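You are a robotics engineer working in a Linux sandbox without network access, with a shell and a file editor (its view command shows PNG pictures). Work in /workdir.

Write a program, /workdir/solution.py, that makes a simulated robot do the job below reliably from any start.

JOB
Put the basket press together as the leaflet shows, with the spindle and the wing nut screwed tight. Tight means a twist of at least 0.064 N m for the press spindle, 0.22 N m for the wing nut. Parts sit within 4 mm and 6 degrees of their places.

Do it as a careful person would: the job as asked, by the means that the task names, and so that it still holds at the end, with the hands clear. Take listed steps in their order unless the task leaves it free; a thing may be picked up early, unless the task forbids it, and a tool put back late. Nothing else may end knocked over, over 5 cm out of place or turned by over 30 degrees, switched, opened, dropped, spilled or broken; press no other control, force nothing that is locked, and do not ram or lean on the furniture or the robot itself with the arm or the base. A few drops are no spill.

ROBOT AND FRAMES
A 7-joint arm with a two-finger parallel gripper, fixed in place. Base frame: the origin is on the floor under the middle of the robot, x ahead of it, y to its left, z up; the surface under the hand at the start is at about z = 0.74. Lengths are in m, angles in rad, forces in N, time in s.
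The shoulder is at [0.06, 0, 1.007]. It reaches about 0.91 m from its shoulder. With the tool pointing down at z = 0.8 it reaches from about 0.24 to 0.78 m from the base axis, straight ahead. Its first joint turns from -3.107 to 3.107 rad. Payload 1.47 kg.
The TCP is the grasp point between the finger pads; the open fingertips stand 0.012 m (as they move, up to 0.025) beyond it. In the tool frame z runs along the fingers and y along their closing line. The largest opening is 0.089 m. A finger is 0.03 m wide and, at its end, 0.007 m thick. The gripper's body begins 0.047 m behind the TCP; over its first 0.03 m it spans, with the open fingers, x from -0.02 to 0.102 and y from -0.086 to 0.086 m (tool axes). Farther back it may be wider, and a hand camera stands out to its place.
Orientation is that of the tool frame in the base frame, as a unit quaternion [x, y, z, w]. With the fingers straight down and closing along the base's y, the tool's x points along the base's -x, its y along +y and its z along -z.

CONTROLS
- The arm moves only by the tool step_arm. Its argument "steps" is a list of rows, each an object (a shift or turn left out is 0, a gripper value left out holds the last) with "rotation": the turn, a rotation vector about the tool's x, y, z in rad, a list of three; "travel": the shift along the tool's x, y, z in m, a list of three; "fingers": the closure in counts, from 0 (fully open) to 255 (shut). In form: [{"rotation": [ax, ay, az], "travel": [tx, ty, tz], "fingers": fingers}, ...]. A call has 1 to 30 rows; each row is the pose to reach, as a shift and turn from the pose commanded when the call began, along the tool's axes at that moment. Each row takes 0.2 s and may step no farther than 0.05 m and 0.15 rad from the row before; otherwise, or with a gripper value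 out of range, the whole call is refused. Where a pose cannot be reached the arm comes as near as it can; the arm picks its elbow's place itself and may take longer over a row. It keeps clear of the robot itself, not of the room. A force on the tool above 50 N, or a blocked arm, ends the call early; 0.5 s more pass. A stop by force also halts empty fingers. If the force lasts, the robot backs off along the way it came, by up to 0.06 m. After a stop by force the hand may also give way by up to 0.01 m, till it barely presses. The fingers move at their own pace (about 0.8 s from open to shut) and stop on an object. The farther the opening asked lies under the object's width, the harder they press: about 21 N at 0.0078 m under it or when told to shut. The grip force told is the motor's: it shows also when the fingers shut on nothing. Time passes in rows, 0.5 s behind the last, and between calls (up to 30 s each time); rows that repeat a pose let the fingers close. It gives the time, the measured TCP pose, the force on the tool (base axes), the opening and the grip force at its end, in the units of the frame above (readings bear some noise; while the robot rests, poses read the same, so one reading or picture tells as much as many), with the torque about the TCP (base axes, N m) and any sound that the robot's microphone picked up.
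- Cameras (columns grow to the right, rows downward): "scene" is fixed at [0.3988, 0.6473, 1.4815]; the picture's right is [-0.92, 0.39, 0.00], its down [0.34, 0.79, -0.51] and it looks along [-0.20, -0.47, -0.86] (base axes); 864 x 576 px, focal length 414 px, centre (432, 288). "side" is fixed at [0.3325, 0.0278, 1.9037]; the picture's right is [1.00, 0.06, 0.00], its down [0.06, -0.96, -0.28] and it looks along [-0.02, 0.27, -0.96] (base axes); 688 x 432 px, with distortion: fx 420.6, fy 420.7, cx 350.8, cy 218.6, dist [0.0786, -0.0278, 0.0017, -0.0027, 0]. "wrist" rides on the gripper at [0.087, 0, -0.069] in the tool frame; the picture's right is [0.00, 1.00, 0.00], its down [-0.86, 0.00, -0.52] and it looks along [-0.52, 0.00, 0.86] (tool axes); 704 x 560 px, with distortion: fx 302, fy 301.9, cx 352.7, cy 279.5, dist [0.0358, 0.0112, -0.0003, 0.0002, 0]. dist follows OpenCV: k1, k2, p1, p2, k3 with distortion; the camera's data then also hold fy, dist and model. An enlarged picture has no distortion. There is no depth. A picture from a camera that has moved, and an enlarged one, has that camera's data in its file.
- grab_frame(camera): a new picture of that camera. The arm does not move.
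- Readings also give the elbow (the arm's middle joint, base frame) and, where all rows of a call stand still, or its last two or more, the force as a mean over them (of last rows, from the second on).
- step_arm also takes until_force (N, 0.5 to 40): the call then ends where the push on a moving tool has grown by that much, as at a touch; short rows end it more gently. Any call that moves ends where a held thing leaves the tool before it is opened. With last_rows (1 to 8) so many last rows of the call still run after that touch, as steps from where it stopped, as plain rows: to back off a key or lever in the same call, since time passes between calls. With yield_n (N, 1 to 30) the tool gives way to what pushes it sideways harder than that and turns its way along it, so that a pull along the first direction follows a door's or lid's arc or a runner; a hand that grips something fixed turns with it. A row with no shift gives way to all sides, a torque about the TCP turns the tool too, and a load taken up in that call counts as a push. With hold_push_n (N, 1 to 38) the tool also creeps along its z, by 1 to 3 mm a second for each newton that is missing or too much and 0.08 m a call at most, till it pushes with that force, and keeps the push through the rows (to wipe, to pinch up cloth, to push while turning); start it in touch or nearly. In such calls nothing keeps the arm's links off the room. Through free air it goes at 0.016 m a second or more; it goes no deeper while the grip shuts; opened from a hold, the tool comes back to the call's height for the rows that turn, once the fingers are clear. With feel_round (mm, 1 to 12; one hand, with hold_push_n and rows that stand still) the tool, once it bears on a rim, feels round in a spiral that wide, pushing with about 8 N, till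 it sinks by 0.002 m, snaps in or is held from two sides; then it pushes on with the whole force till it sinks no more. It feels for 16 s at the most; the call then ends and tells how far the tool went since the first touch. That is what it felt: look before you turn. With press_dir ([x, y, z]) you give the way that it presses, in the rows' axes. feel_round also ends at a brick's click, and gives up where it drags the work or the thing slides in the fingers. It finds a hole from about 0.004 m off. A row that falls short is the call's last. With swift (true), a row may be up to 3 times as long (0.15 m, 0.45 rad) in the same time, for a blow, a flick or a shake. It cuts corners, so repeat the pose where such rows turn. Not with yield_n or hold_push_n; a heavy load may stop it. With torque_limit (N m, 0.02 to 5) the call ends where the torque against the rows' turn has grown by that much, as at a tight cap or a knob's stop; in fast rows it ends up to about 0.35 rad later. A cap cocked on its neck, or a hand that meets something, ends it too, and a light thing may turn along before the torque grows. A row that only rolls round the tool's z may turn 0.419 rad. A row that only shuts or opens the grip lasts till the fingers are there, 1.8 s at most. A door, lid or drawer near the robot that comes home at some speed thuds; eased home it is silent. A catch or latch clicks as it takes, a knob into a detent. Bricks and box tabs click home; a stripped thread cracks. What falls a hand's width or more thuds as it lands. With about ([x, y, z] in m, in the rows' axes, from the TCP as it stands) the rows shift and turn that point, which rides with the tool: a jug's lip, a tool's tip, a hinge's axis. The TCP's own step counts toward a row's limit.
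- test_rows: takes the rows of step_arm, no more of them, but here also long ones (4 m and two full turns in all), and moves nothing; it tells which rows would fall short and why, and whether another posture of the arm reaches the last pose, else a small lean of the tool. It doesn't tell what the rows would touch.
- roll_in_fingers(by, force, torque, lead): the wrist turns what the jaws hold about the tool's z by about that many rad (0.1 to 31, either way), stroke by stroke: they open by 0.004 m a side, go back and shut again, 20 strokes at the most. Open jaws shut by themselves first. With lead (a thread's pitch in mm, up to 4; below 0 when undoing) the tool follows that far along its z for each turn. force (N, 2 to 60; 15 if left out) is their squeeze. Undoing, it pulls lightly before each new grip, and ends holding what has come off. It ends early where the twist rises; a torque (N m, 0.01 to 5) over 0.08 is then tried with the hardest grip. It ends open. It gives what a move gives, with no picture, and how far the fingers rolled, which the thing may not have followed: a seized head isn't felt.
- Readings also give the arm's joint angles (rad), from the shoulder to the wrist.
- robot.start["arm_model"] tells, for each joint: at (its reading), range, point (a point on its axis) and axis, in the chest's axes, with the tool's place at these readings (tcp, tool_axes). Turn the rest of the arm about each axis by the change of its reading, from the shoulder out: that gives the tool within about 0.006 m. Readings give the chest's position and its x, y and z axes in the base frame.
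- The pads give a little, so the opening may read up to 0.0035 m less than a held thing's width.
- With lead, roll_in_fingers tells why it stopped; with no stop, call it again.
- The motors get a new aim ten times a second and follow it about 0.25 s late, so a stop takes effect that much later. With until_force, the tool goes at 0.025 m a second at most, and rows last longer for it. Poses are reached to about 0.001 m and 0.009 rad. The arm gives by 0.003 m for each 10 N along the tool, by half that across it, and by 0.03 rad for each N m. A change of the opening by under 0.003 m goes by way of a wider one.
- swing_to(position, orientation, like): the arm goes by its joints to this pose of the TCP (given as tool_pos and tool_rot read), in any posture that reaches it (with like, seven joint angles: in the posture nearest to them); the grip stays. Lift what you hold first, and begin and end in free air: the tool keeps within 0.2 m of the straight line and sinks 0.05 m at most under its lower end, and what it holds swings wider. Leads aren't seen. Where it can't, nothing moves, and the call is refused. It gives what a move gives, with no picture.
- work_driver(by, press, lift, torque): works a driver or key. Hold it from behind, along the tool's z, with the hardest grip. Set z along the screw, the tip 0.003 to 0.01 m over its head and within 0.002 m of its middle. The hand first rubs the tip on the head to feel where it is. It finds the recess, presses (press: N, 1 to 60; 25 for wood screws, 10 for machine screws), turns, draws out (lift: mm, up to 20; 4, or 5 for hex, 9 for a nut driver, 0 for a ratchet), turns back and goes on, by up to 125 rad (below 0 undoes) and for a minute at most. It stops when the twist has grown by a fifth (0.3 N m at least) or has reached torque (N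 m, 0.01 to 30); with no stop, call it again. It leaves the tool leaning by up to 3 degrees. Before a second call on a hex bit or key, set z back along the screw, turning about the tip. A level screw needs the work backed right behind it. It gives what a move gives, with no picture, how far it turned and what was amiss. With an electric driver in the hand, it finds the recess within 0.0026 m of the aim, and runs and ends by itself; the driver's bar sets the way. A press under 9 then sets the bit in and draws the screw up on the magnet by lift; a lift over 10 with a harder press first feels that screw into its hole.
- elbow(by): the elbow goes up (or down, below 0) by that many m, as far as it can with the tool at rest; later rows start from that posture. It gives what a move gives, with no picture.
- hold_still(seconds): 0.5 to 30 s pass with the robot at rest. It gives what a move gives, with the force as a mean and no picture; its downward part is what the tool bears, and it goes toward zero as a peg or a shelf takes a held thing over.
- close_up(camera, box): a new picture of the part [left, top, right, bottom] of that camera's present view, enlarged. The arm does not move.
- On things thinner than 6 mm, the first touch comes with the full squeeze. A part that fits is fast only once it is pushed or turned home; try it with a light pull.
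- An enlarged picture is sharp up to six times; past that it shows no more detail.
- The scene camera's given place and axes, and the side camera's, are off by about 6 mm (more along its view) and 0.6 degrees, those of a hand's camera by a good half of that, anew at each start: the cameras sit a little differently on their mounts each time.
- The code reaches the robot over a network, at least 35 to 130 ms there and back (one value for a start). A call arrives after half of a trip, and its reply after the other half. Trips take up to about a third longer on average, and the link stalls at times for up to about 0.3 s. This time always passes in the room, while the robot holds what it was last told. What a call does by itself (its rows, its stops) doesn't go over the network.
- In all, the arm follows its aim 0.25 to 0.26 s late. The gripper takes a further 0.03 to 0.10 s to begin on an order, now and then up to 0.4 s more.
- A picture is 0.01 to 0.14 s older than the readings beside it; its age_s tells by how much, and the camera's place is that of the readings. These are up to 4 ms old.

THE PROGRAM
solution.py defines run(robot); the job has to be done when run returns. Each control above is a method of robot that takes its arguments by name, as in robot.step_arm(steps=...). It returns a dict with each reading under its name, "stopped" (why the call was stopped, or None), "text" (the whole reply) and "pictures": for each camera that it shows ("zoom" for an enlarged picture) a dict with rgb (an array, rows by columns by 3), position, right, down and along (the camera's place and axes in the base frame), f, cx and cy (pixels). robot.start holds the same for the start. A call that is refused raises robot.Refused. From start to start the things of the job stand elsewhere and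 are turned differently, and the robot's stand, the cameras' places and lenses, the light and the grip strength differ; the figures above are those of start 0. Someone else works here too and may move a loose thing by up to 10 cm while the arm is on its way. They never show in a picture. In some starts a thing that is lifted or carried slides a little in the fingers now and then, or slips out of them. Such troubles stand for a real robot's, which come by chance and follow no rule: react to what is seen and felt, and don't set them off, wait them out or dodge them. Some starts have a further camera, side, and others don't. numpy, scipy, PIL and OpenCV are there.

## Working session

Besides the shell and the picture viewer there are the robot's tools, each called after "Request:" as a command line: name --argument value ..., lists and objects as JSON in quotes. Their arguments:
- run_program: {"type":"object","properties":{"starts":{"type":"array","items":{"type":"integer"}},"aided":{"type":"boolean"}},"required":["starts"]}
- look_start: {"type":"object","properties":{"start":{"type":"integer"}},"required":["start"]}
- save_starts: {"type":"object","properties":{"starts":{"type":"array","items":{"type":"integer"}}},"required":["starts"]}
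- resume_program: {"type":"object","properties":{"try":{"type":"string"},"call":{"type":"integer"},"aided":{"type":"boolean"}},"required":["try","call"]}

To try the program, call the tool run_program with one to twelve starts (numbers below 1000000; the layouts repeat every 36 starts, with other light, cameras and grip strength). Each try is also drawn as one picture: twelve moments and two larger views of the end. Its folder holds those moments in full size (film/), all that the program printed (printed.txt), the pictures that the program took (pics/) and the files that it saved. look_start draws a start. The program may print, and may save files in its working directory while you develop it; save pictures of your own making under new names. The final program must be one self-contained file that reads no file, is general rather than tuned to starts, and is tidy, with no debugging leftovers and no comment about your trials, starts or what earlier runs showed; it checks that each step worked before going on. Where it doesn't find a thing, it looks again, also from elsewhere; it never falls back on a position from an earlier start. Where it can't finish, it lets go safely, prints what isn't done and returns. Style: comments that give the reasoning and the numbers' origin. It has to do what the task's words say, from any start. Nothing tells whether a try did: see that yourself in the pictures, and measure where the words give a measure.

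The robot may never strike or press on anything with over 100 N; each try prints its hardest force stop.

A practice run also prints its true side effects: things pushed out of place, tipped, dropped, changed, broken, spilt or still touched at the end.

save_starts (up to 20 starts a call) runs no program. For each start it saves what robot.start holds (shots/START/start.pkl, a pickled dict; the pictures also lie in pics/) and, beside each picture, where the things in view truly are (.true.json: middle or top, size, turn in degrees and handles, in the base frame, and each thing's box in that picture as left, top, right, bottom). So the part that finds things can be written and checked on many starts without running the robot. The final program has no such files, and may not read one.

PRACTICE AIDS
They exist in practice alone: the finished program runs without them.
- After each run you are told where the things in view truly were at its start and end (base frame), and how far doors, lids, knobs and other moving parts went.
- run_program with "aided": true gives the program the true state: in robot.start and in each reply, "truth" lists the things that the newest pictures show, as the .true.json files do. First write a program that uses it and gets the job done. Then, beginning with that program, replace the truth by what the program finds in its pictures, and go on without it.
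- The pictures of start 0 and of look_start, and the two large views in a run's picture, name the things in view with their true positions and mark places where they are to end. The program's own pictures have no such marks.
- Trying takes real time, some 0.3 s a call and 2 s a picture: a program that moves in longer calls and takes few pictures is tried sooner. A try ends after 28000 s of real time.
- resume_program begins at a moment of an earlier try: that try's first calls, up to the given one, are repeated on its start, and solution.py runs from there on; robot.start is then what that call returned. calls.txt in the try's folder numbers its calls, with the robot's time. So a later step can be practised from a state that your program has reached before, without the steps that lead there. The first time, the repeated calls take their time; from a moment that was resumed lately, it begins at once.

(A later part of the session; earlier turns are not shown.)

```bash
cd /workdir/dev/src; cat 40_bench.py 50_arm.py
```

```text
# ---------------------------------------------------------------------------
# What stands where
# ---------------------------------------------------------------------------

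class Thing:
    """A part, the rack or the stand.

    seat is its pose in its base (a thing, the arm, or None for the table), depth how far it sticks in there.
    """

    def __init__(self, name, shape):
        self.name, self.shape = name, shape
        self.tried = []                # the tool's poses with which it was to be taken, since it last was
        self.put(None)

    @property
    def known(self):
        return self.seat is not None and (not isinstance(self.base, Thing) or self.base.known)

    @property
    def pose(self):
        return self.seat if self.base is None else self.base.pose @ self.seat

    @property
    def middle(self):
        return apply(self.pose, self.shape.height / 2 * UP)

    def put(self, seat, base=None, depth=0.0):
        self.seat, self.base, self.depth = seat, base, depth


SEATED_PLAY = [0.0015, 0.0015, 0.003, 0.03, 0.03, 0.03]        # how far a part in its seat may well be off
VOXEL = 5 * CELL


def by_shoulder(shape, T, views):
    """A fallen stave looks alike from both ends but for its shoulder: turn T to where that shows."""
    edges = shape.edges
    marks = edges[(edges[:, 2] > shape.height - 0.001) & (abs(edges[:, 0] + 0.044) < 0.0055)]
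    shifts = np.outer(np.linspace(-0.002, 0.002, 9), T[:3, 0])
    ends = [T, T @ spin(PI)]
    scores = [sum(agreement(view, moved(marks, end), shifts, 0).sum(1) for view in views).max() for end in ends]
    log('ends', len(marks), len(views), *scores)  #dev
    return ends[np.argmax(scores)]


def by_taper(T, views):
    """A fallen spindle looks alike from both ends but for its taper: turn T so. views show the end ahead and the other."""
    shifts = np.array(list(itertools.product(*[spaced(-0.008, 0.008, 0.00025)] * 2, [0])))
    ends = [T @ spin(angle) @ pose((SPINDLE_LENGTH / 2, 0, FALLEN_SPINDLE.height / 2)) for angle in (0, PI)]
    ahead, behind = (np.subtract(*(agreement(view, moved(spindle_end(taper), end), shifts, 0).mean(1).max()
                                   for taper in (TAPER, CHAMFER))) for end, view in zip(ends, views))
    log('taper', ahead, behind)  #dev
    return T @ spin(PI * (ahead > behind))


def ways_to_lie(thing):
    """The shapes that a thing may have on the table. The spindle can't stand by itself."""
    standing = thing.shape.standing
    return [shape for shape in (standing, *FALLEN) if shape.standing is standing and shape is not SPINDLE]


class Bench:
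    """All that is known of the table: the kit, and the room that other things take up."""

    def __init__(self):
        self.pan, self.rack, self.stand = Thing('pan', PAN), Thing('rack', RACK), Thing('stand', STAND)
        self.disc, self.hoop = Thing('drain disc', DISC), Thing('hoop', HOOP)
        self.follower, self.spindle = Thing('follower', FOLLOWER), Thing('spindle', SPINDLE)
        self.washer, self.nut = Thing('washer', WASHER), Thing('wing nut', NUT)
        self.blocks = [Thing('block', BLOCK) for _ in range(2)]
        self.staves = [Thing('stave', STAVE) for _ in RACK_HOLES]
        for stave, hole in zip(self.staves, RACK_HOLES):
            stave.put(pose((*hole, RACK_FLOOR)), self.rack, RACK_TOP - RACK_FLOOR)
        self.spindle.put(pose(STAND_FLOOR * UP), self.stand, STAND_TOP - STAND_FLOOR)
        # Large things first: once they are found, their colour can't be taken for a smaller one's.
        self.things = [self.pan, self.rack, self.follower, self.stand, self.hoop, self.disc, self.nut, self.washer,
                       *self.blocks, self.spindle, *self.staves]
        self.tint = self.table = self.room = None

    def within(self, thing):
        return [other for other in self.things if other.base is thing]

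    def solids(self, *but):
        return joined(thing.shape.solids.at(thing.pose) for thing in self.things
                      if thing.known and thing not in but and thing.base not in but)

    def whole(self, thing):
        """The shape of a thing with all that it holds."""
        shape = copy.copy(thing.shape)
        for part in self.within(thing):
            shape.solids = shape.solids + part.shape.solids.at(part.seat)
            shape.edges = np.vstack([shape.edges, moved(part.shape.edges, part.seat)])
            shape.flanks = [*shape.flanks, *(flank + part.seat[2, 3] * np.array([0, 1, 0, 1])
                                             for flank in part.shape.flanks)]
        return shape

    def fit(self, thing, T, views, within, rise=0.0):
        """The best pose near T of a thing that stands on the table, and its support."""
        shape, others = self.whole(thing), self.solids(thing)
        seen = edges_in(views, shape, T, others)
        views = [view for view, _ in sorted(seen, key=lambda pair: -len(pair[1]) * pair[0].scale(T[:3, 3]))[:3]]
        turns = shape.period / 2 if thing is self.nut else min(within / shape.radius, shape.period / 2)
        T = search(shape, T, views, others, [within, within, 0, 0, 0, turns])
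        if rise:
            T = search(shape, T, views, others, [0.006, 0.006, rise, 0, 0, 0])
        free = [0.004, 0.004, rise, 0, 0, turns]
        if shape.standing is STAVE and thing.shape in FALLEN:
            T = by_shoulder(shape, refine(shape, T, views, others, free)[0], views)
        return refine(shape, T, views, others, free)

    def fit_held(self, thing, view, hold):
        """The pose of a held part that reaches so far into the fingers, and its support.

        Between the pads it can slide down and swing about the closing line; the nut can also turn on its hub.
        A slide toward the camera would hardly show, so none is looked for.
        """
        T, shape, others = view.tool @ thing.seat, thing.shape, self.solids(thing)
        jaws, swing = upright(view.pinch, np.arctan2(view.tool[1, 1], view.tool[0, 1]) - PI / 2), 0.3
        if thing is self.nut:
            T, swing = search(shape, T, [view], others, [0, 0, 0, 0, 0, 0.6], T), 0.6
        slid = search(shape, T, [view], others, [0, 0, (-hold, 0.008), 0, 0, 0], jaws, 0.001)
        swung = search(shape, T, [view], others, [0, 0, (-hold, 0.008), 0, swing, 0], jaws)
        swung = search(shape, swung, [view], others, [0, 0, 0.004, 0, 0.04, 0], jaws, 0.001)
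        return likeliest([refine(shape, start, [view], others, [0.001, 0.001, 0.003, 0.01, 0.05, 0.01], jaws, 0.002)
                          for start in (T, slid, swung)], 0.03)

    def fit_seated(self, thing, views, turns=0.0):
        """The pose of a part that was set into its seat, and its support. It may have stuck higher up, or askew."""
        T, shape, others = thing.pose, thing.shape, self.solids(thing)
        T = search(shape, T, views, others, [0, 0, 0, 0, 0, turns])
        stuck = search(shape, T, views, others, [0, 0, (0.004, np.clip(thing.depth, 0.02, 0.06)), 0, 0, 0], step=0.001)
        askew = search(shape, T, views, others, [0, 0, (0.002, 0.02), 0.14, 0.14, 0])
        return likeliest([refine(shape, start, views, others, SEATED_PLAY) for start in (T, stuck, askew)], 0.06)

    def by_spout(self, T, views):
        """The pan looks the same every 30 degrees but for its spout: turn T to where that shows red."""
        spout = list(itertools.product((0.112, 0.118), (-0.008, 0, 0.008), [0.052]))
        return max((T @ spin(k * PI / 6) for k in range(12)), key=lambda T: sum(
            sample(colours_of(view, self.tint)['red'], view.pixels(apply(T, spout))).sum() for view in views))

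    def likely(self):
        """Weights for the map's cells: once the table is known, what seems to lie off it counts for less."""
        if self.table is None:
            return 1
        top = cv2.morphologyEx((self.table > 0).astype('u1'), cv2.MORPH_CLOSE, np.ones((5, 5)))
        return cv2.resize(0.5 + 0.5 * top, (len(MAP_Y), len(MAP_X)))

    def best_match(self, thing, views):
        """The likeliest pose of a thing all over these views and its support; None and 0 if nothing will do."""
        others, best, most = self.solids(thing), (None, 0), 0
        # It can't be where a heavy thing is; a light one it may have pushed aside.
        heavy = joined(one.shape.solids.at(one.pose) for one in (self.pan, self.rack, self.stand)
                       if one.known and one is not thing)
        for score, T in candidates(thing.shape, views, self.tint, others, self.likely()):
            T, support = self.fit(thing, T, views, 0.01)
            if thing is self.pan:
                T = search(PAN, T, views, others, [0.002, 0.002, 0, 0, 0, PI / 12])
                T, support = self.fit(thing, self.by_spout(T, views), views, 0.004)
            log('cand', round(thing.shape.height, 3), score, support, T[:2, 3], yaw_of(T)) if thing.shape.standing in (STAVE, SPINDLE) and support > 0.3 else None  #dev
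            if support > thing.shape.sure and support + score > most and heavy.gap(thing.shape.solids.at(T)) > -0.004:
                best, most = (T, support), support + score
        return best

    def alike(self, thing, shape):
        """The solids of the other things that have this shape's colour; brown is a kind of wood."""
        return joined(other.shape.solids.at(other.pose) for other in self.things if other is not thing
                      and shape.colour in (other.shape.colour, other.shape.colour.replace('brown', 'wood')))

    def patches(self, thing, views):
        """Points within reach to look closely at: where the thing was, and where a view shows a patch of its colour."""
        found = [match for shape in ways_to_lie(thing) for view in views
                 for match in candidates(shape, [view], self.tint, self.alike(thing, shape), self.likely())]
        found.sort(key=lambda match: 0.7 * apart(match[1], thing.pose) - match[0])
        points = []
        for point in [thing.middle] + [T[:3, 3] for _, T in found]:
            if polar(point)[0] < 0.8 and all(length((point - other)[:2]) > 0.08 for other in points):
                points.append(point)
        return points

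    def stain(self, thing, views, point):
        """Voxels round a point, and how well the thing's colour bears out that it is there: 1, 0 for unseen, -2 for no."""
        shape, across = thing.shape.standing, np.arange(-0.14, 0.14, GRAIN)
        voxels = np.stack(np.meshgrid(point[0] + across, point[1] + across, TABLE + 0.12 + across, indexing='ij'), -1)
        slabs, stain = voxels.reshape(len(voxels), -1, 3), 0
        for view in views:
            colours = colours_of(view, self.tint)
            seen = colours['seen'] * ~view.mask(self.alike(thing, shape), 2)
            stain += sample((3 * colours[shape.colour] - 2) * seen, view.pixels(slabs)) / len(views)
        # It can't be in another thing, unless in a hole of the rack.
        for solids, value in (self.solids(thing), -2), (RACK.solids.at(self.rack.pose), 0):
            stain[np.array([solids.near(slab, 0).distance(slab) for slab in slabs]) < -0.001] = value
        return voxels, np.where(slabs[..., 2] < TABLE - 0.001, -2, stain).reshape(voxels.shape[:3])

    def best_anyhow(self, thing, views, point):
        """Like best_match, for a part in any attitude that these views show from near, round this point."""
        shape, others, best, most = thing.shape.standing, self.solids(thing), (None, 0), -np.inf
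        middle = pose(shape.height / 2 * UP)
        for score, guess in guesses(shape, views, *self.stain(thing, views, point)):
            for T in guess, guess @ pose(shape.height * UP, FLIP):         # colour hardly tells its ends apart
                tilts = [0.005 / max(shape.radius, shape.height / 2)] * 2 + [0.005 / shape.radius * bool(shape.period)]
                for ranges in [0.002, 0.002, 0.012, 0, 0, 0], [0.004] * 3 + tilts:
                    T = search(shape, T, views, others, ranges, T @ middle)
                T, support = refine(shape, T, views, others, [0.003] * 3 + tilts, T @ middle)
                rests = min(others.gap(shape.solids.at(T)), shape.solids.lowest(T) - TABLE) < 0.006
                log('anyhow', support, score, rests, T[:3, 3], np.degrees(lean_of(T))) if support > 0.4 else None  #dev
                if rests and support > shape.sure and support + score > most:
                    best, most = (T, support), support + score
        return best

    def spot(self, thing, views, point=None):
        """Look for a thing on the table, standing or fallen, and round point for one that lies anyhow.

        Sets its shape and pose and tells whether it was found.
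        """
        before, matches = thing.shape, []
        for shape in ways_to_lie(thing):
            thing.shape = shape
            matches.append((shape, *self.best_match(thing, views)))
        shape, T, support = max(matches, key=lambda match: match[2])
        if point is not None:
            anyhow = self.best_anyhow(thing, views, point)
            if anyhow[1] > support + 0.06:
                shape, (T, support) = shape.standing, anyhow
        thing.shape = shape if support else before
        if support:
            thing.put(T)
        return support > 0

    def calibrate(self, views):
        """How the camera sits on its mount: so that views from all sides agree on the pan."""
        first, marks = self.pan.pose, PAN.edges[::12, :3]
        fits = [(view, *self.fit(self.pan, first, [view], 0.02, rise=0.016)) for view in views]
        fits = [(view, view.pixels(apply(T, marks))) for view, T, support in fits if support > SURE]
        if len(fits) < 4:
            return None

        def placed(x):
            return first @ upright((x[6], x[7], 0), x[8])

        def misses(x):
            for view in views:
                view.correct(x[:6])
            return np.concatenate([view.pixels(apply(placed(x), marks)) - pixels for view, pixels in fits]).ravel()

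        x = least_squares(misses, np.zeros(9), x_scale=0.01, loss='soft_l1').x
        error = x[:6].copy()
        T, support = refine(PAN, placed(x), [view for view, _ in fits], Solids(), [0.003, 0.003, 0, 0, 0, 0.03],
                            error=error)
        for view in views:
            view.correct(error)
        self.pan.put(self.by_spout(T, views))
        return error if support > SURE else None

    def take_tint(self, views):
        """The table's tint, from all round the pan."""
        around = apply(self.pan.pose, np.vstack([circle(radius, 0)[:, :3] for radius in (0.14, 0.16, 0.18)]))
        pixels = [(view, view.pixels(around)) for view in views]
        self.tint = np.median(np.vstack([sample(view.image, u)[view.shows(u), 1:] for view, u in pixels]), 0)
        for view in views:
            view.colours = None

    def map_room(self, views):
        """Whatever stands on the table and is no part of the kit: the room through which no view sees either."""
        kit = self.solids()
        heights = TABLE + np.arange(0.005, 0.45, VOXEL)
        voxels = np.stack(np.meshgrid(MAP_X[::5], MAP_Y[::5], heights, indexing='ij'), -1)
        free, seen = False, False
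        for view in views:
            colours = colours_of(view, self.tint)
            table = cv2.medianBlur((colours['bare'] > 0.5).astype('u1'), 9)      # drops seams and grain
            clear = np.maximum(table, view.mask(kit, int(0.012 * view.scale(self.pan.pose[:3, 3]))) * colours['seen'])
            pixels = view.pixels(voxels.reshape(len(voxels), -1, 3))
            free = free | (sample(clear.astype('f4'), pixels) > 0.5).reshape(voxels.shape[:3])
            seen = seen | (sample(colours['seen'], view.pixels(voxels[:, :, 0])) > 0.5)
        bare = map_of(views, self.tint, 'bare', TABLE, kit)[::5, ::5] > 0.5
        _, labels = cv2.connectedComponents(cv2.morphologyEx(bare.astype('u1'), cv2.MORPH_OPEN, np.ones((3, 3))))
        cells = np.argwhere(labels == np.bincount(labels[labels > 0]).argmax())
        top = np.zeros(bare.shape, 'u1')
        cv2.fillConvexPoly(top, cv2.boxPoints(cv2.minAreaRect(cells[:, ::-1].astype('f4'))).round().astype('i4'), 1)
        # The outermost 4 cm are left out, lest the floor beyond the edge be taken for a thing on the table.
        taken = np.logical_and.accumulate(~free, 2) & (seen & (distance_transform_edt(top) * VOXEL > 0.04))[..., None]
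        self.room = (distance_transform_edt(~taken) - 0.5) * VOXEL
        self.table = distance_transform_edt(top * free[..., 0]) * VOXEL

    def room_at(self, points):
        """How far these points are from things that are no part of the kit."""
        return map_coordinates(self.room, ((points - [MAP_X[0], MAP_Y[0], TABLE + 0.005]) / VOXEL).T,
                               order=1, mode='nearest')


# ---------------------------------------------------------------------------
# Moving
# ---------------------------------------------------------------------------

LEAST_SLACK = 0.008     # a fully stretched arm is clumsy
MOST_ROLL = 2.3         # of the hand against the arm: the last joint's 3.1 rad, less what the elbow's swing takes
MOST_LEAN = 1.1


class Mishap(Exception):
    """A step went wrong; it may be tried again."""


def eased(T, pivot):
    """T, or if the arm can't reach that, T leaning outward about pivot (tool frame) till it can."""
    frame = upright(apply(T, pivot), polar(T[:3, 3])[1])
    for _ in range(100):
        if slack(T) >= LEAST_SLACK:
            break
        T = nudged(T, np.r_[0, 0, 0, 0, -0.008, 0], frame)
    return T


def straight(A, B):
    """Poses close together on the straight way from A to B."""
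    step = np.r_[(inverse(A) @ B)[:3, 3], rotvec(inverse(A) @ B)]
    count = int(max(length(step[:3]) / 0.001, length(step[3:]) / 0.01)) + 1
    return [nudged(A, step * k / count, A) for k in range(1, count + 1)]


def swung(corners, pitch):
    """Poses about pitch apart on the way through these corners that the arm's joints like best."""
    path = [corners[0]]
    for a, b in zip(*(map(to_joint_like, some) for some in (corners, corners[1:]))):
        count = int(max(length((b - a)[:3] * [1, max(a[0], b[0]), 1]), 0.25 * length((b - a)[3:])) / pitch) + 1
        path += [from_joint_like(c) for c in np.linspace(a, b, count + 1)[1:]]
    return path


class Arm:
    def __init__(self, robot):
        self.robot = robot
        self.error = np.zeros(6)       # how the camera sits on its mount
        self.bias = np.zeros(3)        # of the pose readings against the camera's place, by which all is measured
        self.pivot = np.zeros(3)       # the foot of what is held, in the tool frame
        self.read(robot.start)

    def read(self, reply):
        self.reply, self.width = reply, reply['gripper_width']
        self.told = pose(reply['tool_pos'], Rotation.from_quat(reply['tool_rot']).as_matrix())

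    def call(self, control, **arguments):
        """Use a control that gives readings. Tells why the call was stopped, if it was."""
        try:
            self.read(getattr(self.robot, control)(**arguments))
        except self.robot.Refused as refusal:
            raise Mishap(str(refusal)) from refusal
        return self.reply.get('stopped')

    @property
    def pose(self):
        return shifted(self.told, self.bias)

    def step(self, rows, **how):
        """Rows as poses in the tool frame."""
        steps = [dict(travel=row[:3, 3].tolist(), rotation=rotvec(row).tolist()) for row in rows]
        return self.call('step_arm', steps=steps, **how)

    def follow(self, path, pace=0.045, **how):
        """Go along a path of close poses, in rows as long as pace and the robot allow."""
        while path:
            path, rows = straight(self.pose, path[0]) + path[1:], [self.pose]
            while path and len(rows) <= 30:
                T = path.pop(0)
                if not path or not close(rows[-1], path[0], pace, 0.135):
                    rows.append(T)
            if self.step([inverse(rows[0]) @ T for T in rows[1:]], **how):
                return self.reply['stopped']
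            if not close(rows[-1], self.pose, 0.015, 0.08):
                return 'the arm fell short'
        return None

    def line(self, *corners, pace=0.02, **how):
        path = [T for A, B in zip((self.pose, *corners), corners) for T in straight(A, B)]
        return self.follow([eased(T, self.pivot) for T in path], pace, **how)

    def lift(self, by, **how):
        return self.line(shifted(self.pose, by * UP), **how)

    def settle(self, T):
        """A move ends 1 to 3 mm off; go after what is left."""
        for _ in range(3):
            left = inverse(self.pose) @ eased(T, self.pivot)
            if length(apply(left, self.pivot) - self.pivot) < 0.0005 and length(rotvec(left)) < 0.006:
                break
            self.line(T)

    def roll(self, angle, lead=0.0, pace=0.41, **how):
        """Turn about the tool's own z, which may go 0.419 rad a row, and advance by lead for each turn."""
        angles = np.linspace(0, angle, int(abs(angle) / pace) + 2)[1:]
        return self.step([upright(lead * one / (2 * PI) * UP, one) for one in angles], **how)

    def unwind(self):
        """Turn the last joint back to the middle of its range."""
        return self.roll(-self.reply['joint angles'][6])

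    def pushing(self, force):
        """The arguments that make a move push straight down with this force."""
        return dict(hold_push_n=force, press_dir=(-self.pose[2, :3]).tolist())

    def press(self, force, **how):
        """Push straight down for a second."""
        return self.step([np.eye(4)] * 5, **self.pushing(force), **how)

    def fingers(self, width):
        counts = int(round(255 * (1 - np.clip(width / OPEN, 0, 1))))
        self.call('step_arm', steps=[dict(fingers=counts)])

    def untangle(self, empty):
        """A wrist that is bent backward may come forward by half a turn of the forearm, and then meets its stop.

        So an empty hand is brought back to the usual posture by the joints, high above everything; a hand
        that holds something only when it has come to that.
        """
        joints = self.reply['joint angles']
        if (any if empty else all)([abs(joints[4]) > PI / 2, joints[5] < 0.2]):
            self.lift(max(0.01, 1.17 - self.pose[2, 3]))
            heading = polar(self.pose[:3, 3])[1]
            T = hand_pose(cartesian(0.5, heading, 1.2), heading)
            log('swing from', np.array(joints), np.array(self.reply['joint angles']))  #dev
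            self.call('swing_to', position=T[:3, 3].tolist(), orientation=Rotation.from_matrix(T[:3, :3]).as_quat().tolist(),
                      like=[heading, 0, 0, 1.6, 0, 1.6, 0])
            log('swung to', np.array(self.reply['joint angles']), self.reply['stopped'])  #dev

    def raise_elbow(self):
        """The arm lets its elbow drift aside, which uses up the wrist's roll and brings the forearm low."""
        if forearm_line(self.pose)[-1, 2] - self.reply['elbow'][2] > 0.025:
            self.call('elbow', by=0.3)

    def look(self, points=None):
        """A picture of the wrist camera, enlarged round these points, or whole."""
        low, high = np.zeros(2), np.array(PICTURE, float)
        if points is not None:
            local = apply(inverse(self.pose @ MOUNT), points)
            pixels = np.clip(local[:, :2] / np.maximum(local[:, 2:], 0.02) * FOCUS + high / 2, low, high)
            size = high * np.clip(((np.ptp(pixels, axis=0) + 60) / high).max(), 0.4, 1)
            low = np.clip((pixels.min(0) + pixels.max(0) - size) / 2, 0, high - size)
            high = low + size
        reply = self.robot.close_up(camera='wrist', box=[int(edge) for edge in (*low, *high)])
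        view = View(reply['pictures']['zoom'], self.width, self.error)
        self.bias = view.tool[:3, 3] - self.told[:3, 3]
        return view
```

```bash
cd /workdir/dev/src; cat 60_plan.py
```

```text
# ---------------------------------------------------------------------------
# Choosing grips and ways
# ---------------------------------------------------------------------------

# seat: the tool in the part's frame; width: of the part there; opening: of the jaws beforehand;
# skew: how the part will turn as the jaws close; cost: how much worse it is than the part's best grips.
Grip = collections.namedtuple('Grip', 'seat width opening skew cost', defaults=[np.eye(4), 0.0])
# seat: the part in the frame of base (None: the table); depth: from so far above its seat something guides it;
# short: it may be let go so far above its seat, and slides down the rest.
Goal = collections.namedtuple('Goal', 'base seat depth short', defaults=[0.0, 0.0])

LET_GO = 0.007      # by so much the jaws open to let go: more than the pads' give, less than the staves' spacing

STRIDE = 0.025      # between the poses at which a way is checked
RISES = 0, 0.015, 0.04, 0.08       # the heights at which the hand's way down to a part is checked

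ALL_ROUND = np.arange(24) * PI / 12
TILTS = np.radians([0, 4, 8, 14, 20, 28, 36, 44, 52, 60])
ALL_TILTS = *TILTS, *-TILTS[1:6]       # the other way, the camera soon meets the table


def grips_at(xy, yaws, width, floor, tilts=ALL_TILTS, play=0.009, cost=0.0):
    """Grips with the pads on the part at xy, and the fingers' lowest corner at floor above its underside.

    The pads are set by a point 11 mm behind the fingertips, so that a leaning hand too has the part
    well within them. play is the room on each side before they close.
    """
    grips = []
    for yaw, tilt in itertools.product(yaws, tilts):
        T = hand_pose((*xy, floor + 0.011 * np.cos(tilt) + 0.015 * abs(np.sin(tilt))), yaw, tilt)
        grips.append(Grip(T @ pose((0.011 - fingertip(width)) * UP), width, width + 2 * play, cost=cost))
    return grips


def wall_grips(radius, width, floor):
    """Grips across a round wall; its curve adds to the width that flat pads meet."""
    return [grip for angle in ALL_ROUND for grip in grips_at(
        radius * level(angle)[:2], [angle - PI / 2, angle + PI / 2], width + 0.015 ** 2 / (2 * radius), floor)]


def raising_grips(shape):
    """For a fallen part: aslant, so that the hand leans the other way once it stands; mid-way, lest it swing."""
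    ways = [(0, [0.65, 0.78, 0.9])]
    if shape.standing is STAVE:        # from this side, the long spindle would point at the camera and hide its foot
        ways.append((PI, [-0.49]))
    return [grip for x in (0, -0.015) for yaw, tilts in ways
            for grip in grips_at((x, 0), [yaw], shape.width, 0.002, tilts, play=0.007)]


# Each part is taken as low as the fingers may go, both where it stands and where it belongs.
GRIPS = {
    DISC: grips_at((0, 0), ALL_ROUND, 0.028, 0.005),
    # Low down, the fingers' links pass a neighbour only if they are set off from it; between two they must stay above.
    STAVE: [grip for x, floor, cost in ((0.004, 0.048, 0), (-0.004, 0.048, 0), (0, 0.069, 0.4))
            for grip in grips_at((x, 0), [0, PI], 0.012, floor, cost=cost)],
    # By an ear; with the ring behind the fingers, the camera sees little of it.
    HOOP: [grip for ear, yaw, cost in ((-1, 0, 0), (1, PI, 0), (-1, PI, 0.5), (1, 0, 0.5))
           for grip in grips_at((ear * 0.0865, 0), [yaw], 0.014, 0.002, cost=cost)],
    FOLLOWER: grips_at((0, 0), ALL_ROUND, 0.042, 0.054),
    SPINDLE: grips_at((0, 0), ALL_ROUND, 0.016, 0.14),
    BLOCK: grips_at((0, 0), ALL_ROUND, 0.052, 0.003),
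    WASHER: grips_at((0, 0), ALL_ROUND, 0.038, 0.002),
    # Higher up than might be: the nearer the pads are to its mouth, the more a small miss of the spindle tips it.
    NUT: grips_at((0, 0), [0, PI], 0.030, 0.012),
    **{shape: raising_grips(shape) for shape in FALLEN},
}
# Good enough to bring a part to a better place, though not to fit it.
FETCHING = {
    **{shape: [grip for x in (0, -0.02, 0.02, -0.04, 0.04)
               for grip in grips_at((x, 0), [0, PI], shape.width, 0.002, play=0.005, cost=10 * abs(x))] for shape in FALLEN},
    HOOP: wall_grips(0.0667, 0.003, 0.002),
    NUT: [grip._replace(opening=OPEN, skew=spin(skew), cost=0.1 * abs(skew))
          for grip in GRIPS[NUT] for skew in (-0.9, -0.6, -0.3, 0.3, 0.6, 0.9)],
}
# No grips, but the lower corner of the shut fingertips on the disc's plate: that reaches 4 cm farther than for its hub.
DRAGGING = [Grip(hand_pose(-0.044 * level(yaw) + 0.005 * UP, yaw, tilt) @ pose((0.015, 0, -fingertip(0))), 0, 0)
            for yaw in ALL_ROUND for tilt in TILTS[-4:]]


def across(width, *heights):
    return [(z * UP, level(angle), width) for z in heights for angle in ALL_ROUND[:12]]


def through(radius, height):
    return [(radius * level(angle) + height / 2 * UP, UP, height) for angle in ALL_ROUND[::2]]


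# For a part that has fallen anyhow: where it can be pinched (point, direction, width), ...
PINCHES = {
    DISC: across(0.028, 0.016) + through(0.04, 0.003),
    STAVE: [(z * UP, level(angle), width) for z in (0.015, 0.035, 0.055, 0.075, 0.09)
            for angle, width in ((0, 0.022), (PI / 2, 0.012))],
    HOOP: [(0.0667 * level(angle) + 0.0075 * UP, level(angle), 0.0047) for angle in ALL_ROUND] + through(0.0675, 0.015),
    FOLLOWER: across(0.042, 0.04, 0.062) + through(0.044, 0.016),
    SPINDLE: across(0.016, 0.025, 0.06, 0.1, 0.135, 0.17),
    BLOCK: across(0.052, 0.011) + through(0.017, 0.022),
    WASHER: across(0.038, 0.006) + through(0.012, 0.012),
    # On its side, the nut can be pinched only by that half of the hub which lies above the wings.
    NUT: across(0.030, 0.018) + [((0, y, 0.016), level(0), 0.028) for y in (-0.008, 0.008)],
}
# ... and which of its sides may face up when it is laid down.
UPS = {DISC: [UP], FOLLOWER: [UP], NUT: [UP], HOOP: [UP, -UP], BLOCK: [UP, -UP], WASHER: [UP, -UP],
       STAVE: [level(angle) for angle in ALL_ROUND[::6]], SPINDLE: [level(angle) for angle in ALL_ROUND]}


def any_grips(shape, T):
    """Grips from above for a part at T. The jaws may meet it 20 degrees askew, since they will turn it square."""
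    standing = T @ shape.rest
    # How far from the pad's middle line, and how far behind the fingertips, the pinch may be.
    spots = [(0, 0.011), (0, 0.006), (0, 0.003), *itertools.product((-0.012, -0.007, 0.007, 0.012), (0.011, 0.006))]
    for (point, direction, width), side, askew in itertools.product(PINCHES[shape.standing], (1, -1), (0, 0.35)):
        x, y, z = side * standing[:3, :3] @ direction
        slope = np.arcsin(np.clip(z, -1, 1))
        if not askew <= abs(slope) < askew + 0.45:
            continue
        square, met = (inverse(T) @ hand_pose(apply(standing, point), np.arctan2(y, x) + PI / 2) @ pose(R=turn(0, -angle))
                       for angle in (slope, slope - np.sign(slope) * askew))
        for tilt, (aside, deep) in itertools.product(ALL_TILTS, spots):
            yield Grip(square @ pose(R=turn(1, tilt)) @ pose((aside, 0, deep - fingertip(width))), width,
                       width + 0.009 + 0.025 * askew, met @ inverse(square), askew + 15 * abs(aside) + 30 * (0.011 - deep))


def pose_of(goal):
    return goal.seat if goal.base is None else goal.base.pose @ goal.seat


def strain(T, rise):
    """How ill it suits the arm to work at T and up to rise above it; infinite if it can't."""
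    lean, roll = PI - lean_of(T), abs(roll_of(T))
    spare = min(slack(T), slack(shifted(T, rise * UP)))
    if spare < LEAST_SLACK or roll > MOST_ROLL or lean > MOST_LEAN or polar(wrist_of(T))[0] < 0.12:
        return np.inf
    return lean + 0.03 * roll ** 2 + 0.1 * ramp(-spare, -0.025, -LEAST_SLACK)


def clearances(bench, kit, hand, T):
    """How far the hand at T and the forearm keep from the kit, and from other things."""
    hand, forearm = hand.at(T), forearm_line(T)
    return (min(kit.gap(hand), kit.distance(forearm).min() - 0.06, forearm[:, 2].min() - TABLE - 0.055),
            min(bench.room_at(hand.skin).min(), bench.room_at(forearm).min() - 0.06))


def way_to(bench, kit, hand, pivot, start, end, laden):
    """Corners of a way up, across and down: the lowest on which all keeps well clear, if need be nearer the robot."""
    # No way can keep farther from other things than its ends do.
    allowed = np.array([0, max(0, 0.035 - min(clearances(bench, kit, hand, T)[1] for T in (start, end)))])

    def clear(T, floor=TABLE):
        T = eased(T, pivot)
        return min(*(allowed + clearances(bench, kit, hand, T)), hand.lowest(T) - floor)

    best, most, lowest = None, -np.inf, max(start[2, 3], end[2, 3])
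    for top, inward in itertools.product(lowest + np.arange(0, max(0.01, 1.2 - lowest), STRIDE), (0, 0.06, 0.13)):
        a, b = (to_joint_like(at_height(T, top)) for T in (start, end))
        corners = [a + share * (b - a) for share in (0, 0.15, 0.85, 1)]
        for corner in corners[1:3]:
            corner[0] = min(corner[0], max(0.4, corner[0] - inward))
        across, least = swung([from_joint_like(corner) for corner in corners], STRIDE), np.inf
        for T in across:
            least = min(least, clear(T))
            if least < most + 0.003:
                break
        else:
            best, most = across, least
        if most > 0.018:
            break
    if laden:
        # A part that is carried low has not far to fall: climb only for what is in the way, a stride ahead, at 45 degrees.
        heights, top = [start[2, 3]], best[0][2, 3]
        for T in best:
            heights.append(next((z for z in np.arange(heights[-1], top, 0.01)
                                 if clear(at_height(T, z), TABLE + 0.02) > STRIDE), top))
        ahead = np.r_[heights[2:], top]
        best = [at_height(T, (ahead[k:] - STRIDE * np.arange(len(ahead) - k)).max()) for k, T in enumerate(best)]
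    return [start, *best, end]


def free_spots(bench, thing, keep_off=None, rests=(np.eye(4),)):
    """Goals on bare table for a part in one of these attitudes, as far from all else and as easy to reach as may be."""
    kit = bench.solids(thing)
    body = 0.7 * length(apply(rests[0], thing.shape.solids.skin)[:, :2]).max()     # ears and wings can be turned aside
    cells = np.stack(np.meshgrid(MAP_X[::5], MAP_Y[::5], [TABLE], indexing='ij'), -1)[bench.table > body + 0.025, 0]
    reach = length(cells[:, :2] - SHOULDER[:2])
    room = np.minimum(kit.distance(cells + 0.01 * UP), bench.room_at(cells)) - body
    score = np.minimum(room, 0.1) - 0.5 * np.maximum(reach - 0.6, 0)
    usable = (reach > 0.33) & (reach < 0.74) & (room > 0.012)
    if keep_off:
        usable &= length(cells - keep_off.pose[:3, 3]) > 0.25       # so far back even a leaning hand passes above
    spots = []
    while len(spots) < 6 and usable.any():
        spots.append(cells[np.where(usable, score, -np.inf).argmax()])
        usable &= length(cells - spots[-1]) > 0.05
    seats = [upright(spot, yaw) @ rest for spot in spots for yaw in ALL_ROUND[::2] for rest in rests]
    return [Goal(None, seat) for seat in seats if kit.gap(thing.shape.solids.at(seat)) > 0.008]


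class Plan:
    """Chooses how to move a part, as things stand or as if some were not there."""

    def __init__(self, bench, thing, *absent):
        self.bench, self.thing, self.kit = bench, thing, bench.solids(thing, *absent)
        self.known = {}

    def once(self, function, T, *more):
        key = (function, np.round(T, 4).tobytes(), *more)
            self.known[key] = function(T, *more)

    def crowding(self, T, width):
        """How tight it is for the hand to come down to T; infinite if it would touch the kit or the table.

        Other things are known only roughly, so they make a pose dear but never rule it out.
        """
        hand, gap, room = HAND + finger_solids(round(width, 3)), np.inf, np.inf
        if HAND.lowest(T) < TABLE + 0.008 or hand.lowest(T) < TABLE - 0.001:
            return np.inf
        for rise in RISES:
            gap, room = np.minimum((gap, room), clearances(self.bench, self.kit, hand, shifted(T, rise * UP)))
            if gap < 0.001:
                return np.inf
        return 0.6 * ramp(-gap, -0.012, 0) ** 2 + 3 * ramp(-room, -0.03, 0.03) ** 2

    def taking(self, start, grip):
        """The tool's pose for this grip, and its cost, which is higher if just that was tried in vain."""
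        T = pose_of(start) @ grip.skew @ grip.seat
        return T, strain(T, start.depth) + grip.cost + 0.5 * sum(close(T, other, 0.008, 0.2) for other in self.thing.tried)

    def best(self, start, grips, goals, suits=lambda goal: True):
        """The grip and the goal that suit the arm best, or None if none will do. Without a start, the part is held."""
        options, places = [], [shifted(pose_of(goal), goal.short * UP) for goal in goals]
        for grip in grips:
            take, first = self.taking(start, grip) if start else (None, 0)
            if first < np.inf:
                options += [(first + self.once(strain, place @ grip.seat, goal.depth - goal.short), grip, take, k)
                            for k, (goal, place) in enumerate(zip(goals, places))]
        best, least, suited = None, np.inf, functools.lru_cache(None)(lambda k: suits(goals[k]))
        for cost, grip, take, k in sorted(options, key=lambda option: option[0]):
            if cost >= least:
                break
            if start:
                cost += self.once(self.crowding, take, grip.opening)
            if cost < least:
                cost += self.once(self.crowding, places[k] @ grip.seat, grip.width + LET_GO)
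            if cost < least and suited(k):
                best, least = (grip, goals[k]), cost
        return best

    def can_take(self, place):
        shape = self.thing.shape
        return self.best(place, GRIPS[shape] + FETCHING.get(shape, []), [place])

    def holders(self):
        """The free places in the stand or the rack for a part of this kind."""
        bench, shape = self.bench, self.thing.shape
        if shape.standing is SPINDLE:
            goals = [Goal(bench.stand, upright(STAND_FLOOR * UP, yaw), STAND_TOP - STAND_FLOOR) for yaw in ALL_ROUND]
        else:
            holes = [upright((*hole, RACK_FLOOR), yaw) for hole in RACK_HOLES for yaw in (0, PI)]
            goals = [Goal(bench.rack, hole, RACK_TOP - RACK_FLOOR) for hole in holes
                     if all(apart(hole, other.seat) > 0.01 for other in bench.within(bench.rack))]
        return [goal._replace(seat=goal.seat @ inverse(shape.rest)) for goal in goals]

    def stopovers(self):
        """Places where the part can be set down, to take it anew."""
        return self.holders() if self.thing.shape in (STAVE, SPINDLE) else free_spots(self.bench, self.thing)

    def resorts(self, holders):
        """Lists of places to set the part down in any attitude, the best first.

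        These are its holders, if asked for, and then bare table, ever farther short of flat: the rest it tips by itself.
        """
        shape, R = self.thing.shape, self.thing.pose[:3, :3]
        if holders and shape in (STAVE, SPINDLE):
            yield self.holders()
        ups = sorted((R @ shape.rest[:3, :3] @ up for up in UPS[shape.standing]), key=lambda up: -up[2])[:4]
        for short in (0, 0.25, 0.5, 0.8)[:3 if shape is NUT else 4]:       # from 0.7 rad on, the nut would fall over
            rests = []
            for up in ups:
                T = pose(R=Rotation.from_rotvec(max(0, np.arccos(np.clip(up[2], -1, 1)) - short)
                                                * level(np.arctan2(-up[0], up[1]))).as_matrix() @ R)
                skin = apply(T, shape.solids.skin)
                rests.append(shifted(T, -np.r_[skin[:, :2].mean(0), skin[:, 2].min()]))
            yield free_spots(self.bench, self.thing, rests=rests)

    def dragging(self, start):
        """How to slide the disc in to where the hand can reach its hub, if it lies farther off."""
        distance, heading = polar(start.seat[:3, 3])
        seats = [shifted(start.seat, (0.85 - distance) * level(heading + aside)) for aside in (0, 0.4, -0.4)]
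        return distance > 0.86 and self.best(start, DRAGGING, [
            Goal(None, seat) for seat in seats if self.kit.gap(DISC.solids.at(seat)) > 0.003])

    def first_leg(self, goals):
        """A grip and one of these goals; or, where no grip serves both ends, a place on the way to change it."""
        thing, grips = self.thing, GRIPS[self.thing.shape]
        start = Goal(thing.base, thing.seat, thing.depth)
        if thing.base is None and lean_of(thing.pose) > 0.1:
            return None
        if thing.shape in FALLEN:          # it is stood up in its holder first
            goals = self.holders()

        def helps(stop):
            return not close(pose_of(stop), thing.pose, 0.02, 0.2) and self.best(stop, grips, goals)

        return (self.best(start, grips, goals)
                or self.best(start, grips + FETCHING.get(thing.shape, []), self.stopovers(), helps)
                or thing.shape is DISC and self.dragging(start))

    def last_resort(self):
        """Any grip that the part's attitude allows, and a place where it will rest so that it can be taken anew."""
        thing, start = self.thing, Goal(self.thing.base, self.thing.seat, self.thing.depth)
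        own = thing.shape.solids.at(thing.pose)
        options = sorted(((*self.taking(start, grip), grip) for grip in any_grips(thing.shape, thing.pose)),
                         key=lambda option: option[1])

        @functools.lru_cache(None)
        def meets_only_the_pinch(k):
            T, _, grip = options[k]
            opened, shut = HAND + finger_solids(round(grip.opening, 3)), finger_solids(round(grip.width + 0.002, 3))
            return (opened.lowest(T) > TABLE + 0.0015 and own.gap(shut.at(thing.pose @ grip.seat)) > 0
                    and all(own.gap(opened.at(shifted(T, rise * UP))) > 0.001 for rise in RISES))

        for goals in self.resorts(holders=lean_of(thing.pose) < 0.6):          # else its ends may be mistaken
            best, least = None, np.inf
            for k, (T, cost, grip) in enumerate(options):
                if cost < least and meets_only_the_pinch(k):
                    cost += self.once(self.crowding, T, grip.opening)
                    leg = cost < least and self.best(None, [grip], goals)
                    if leg:
                        best, least = leg, cost
            if best:
                return best
        return None
```

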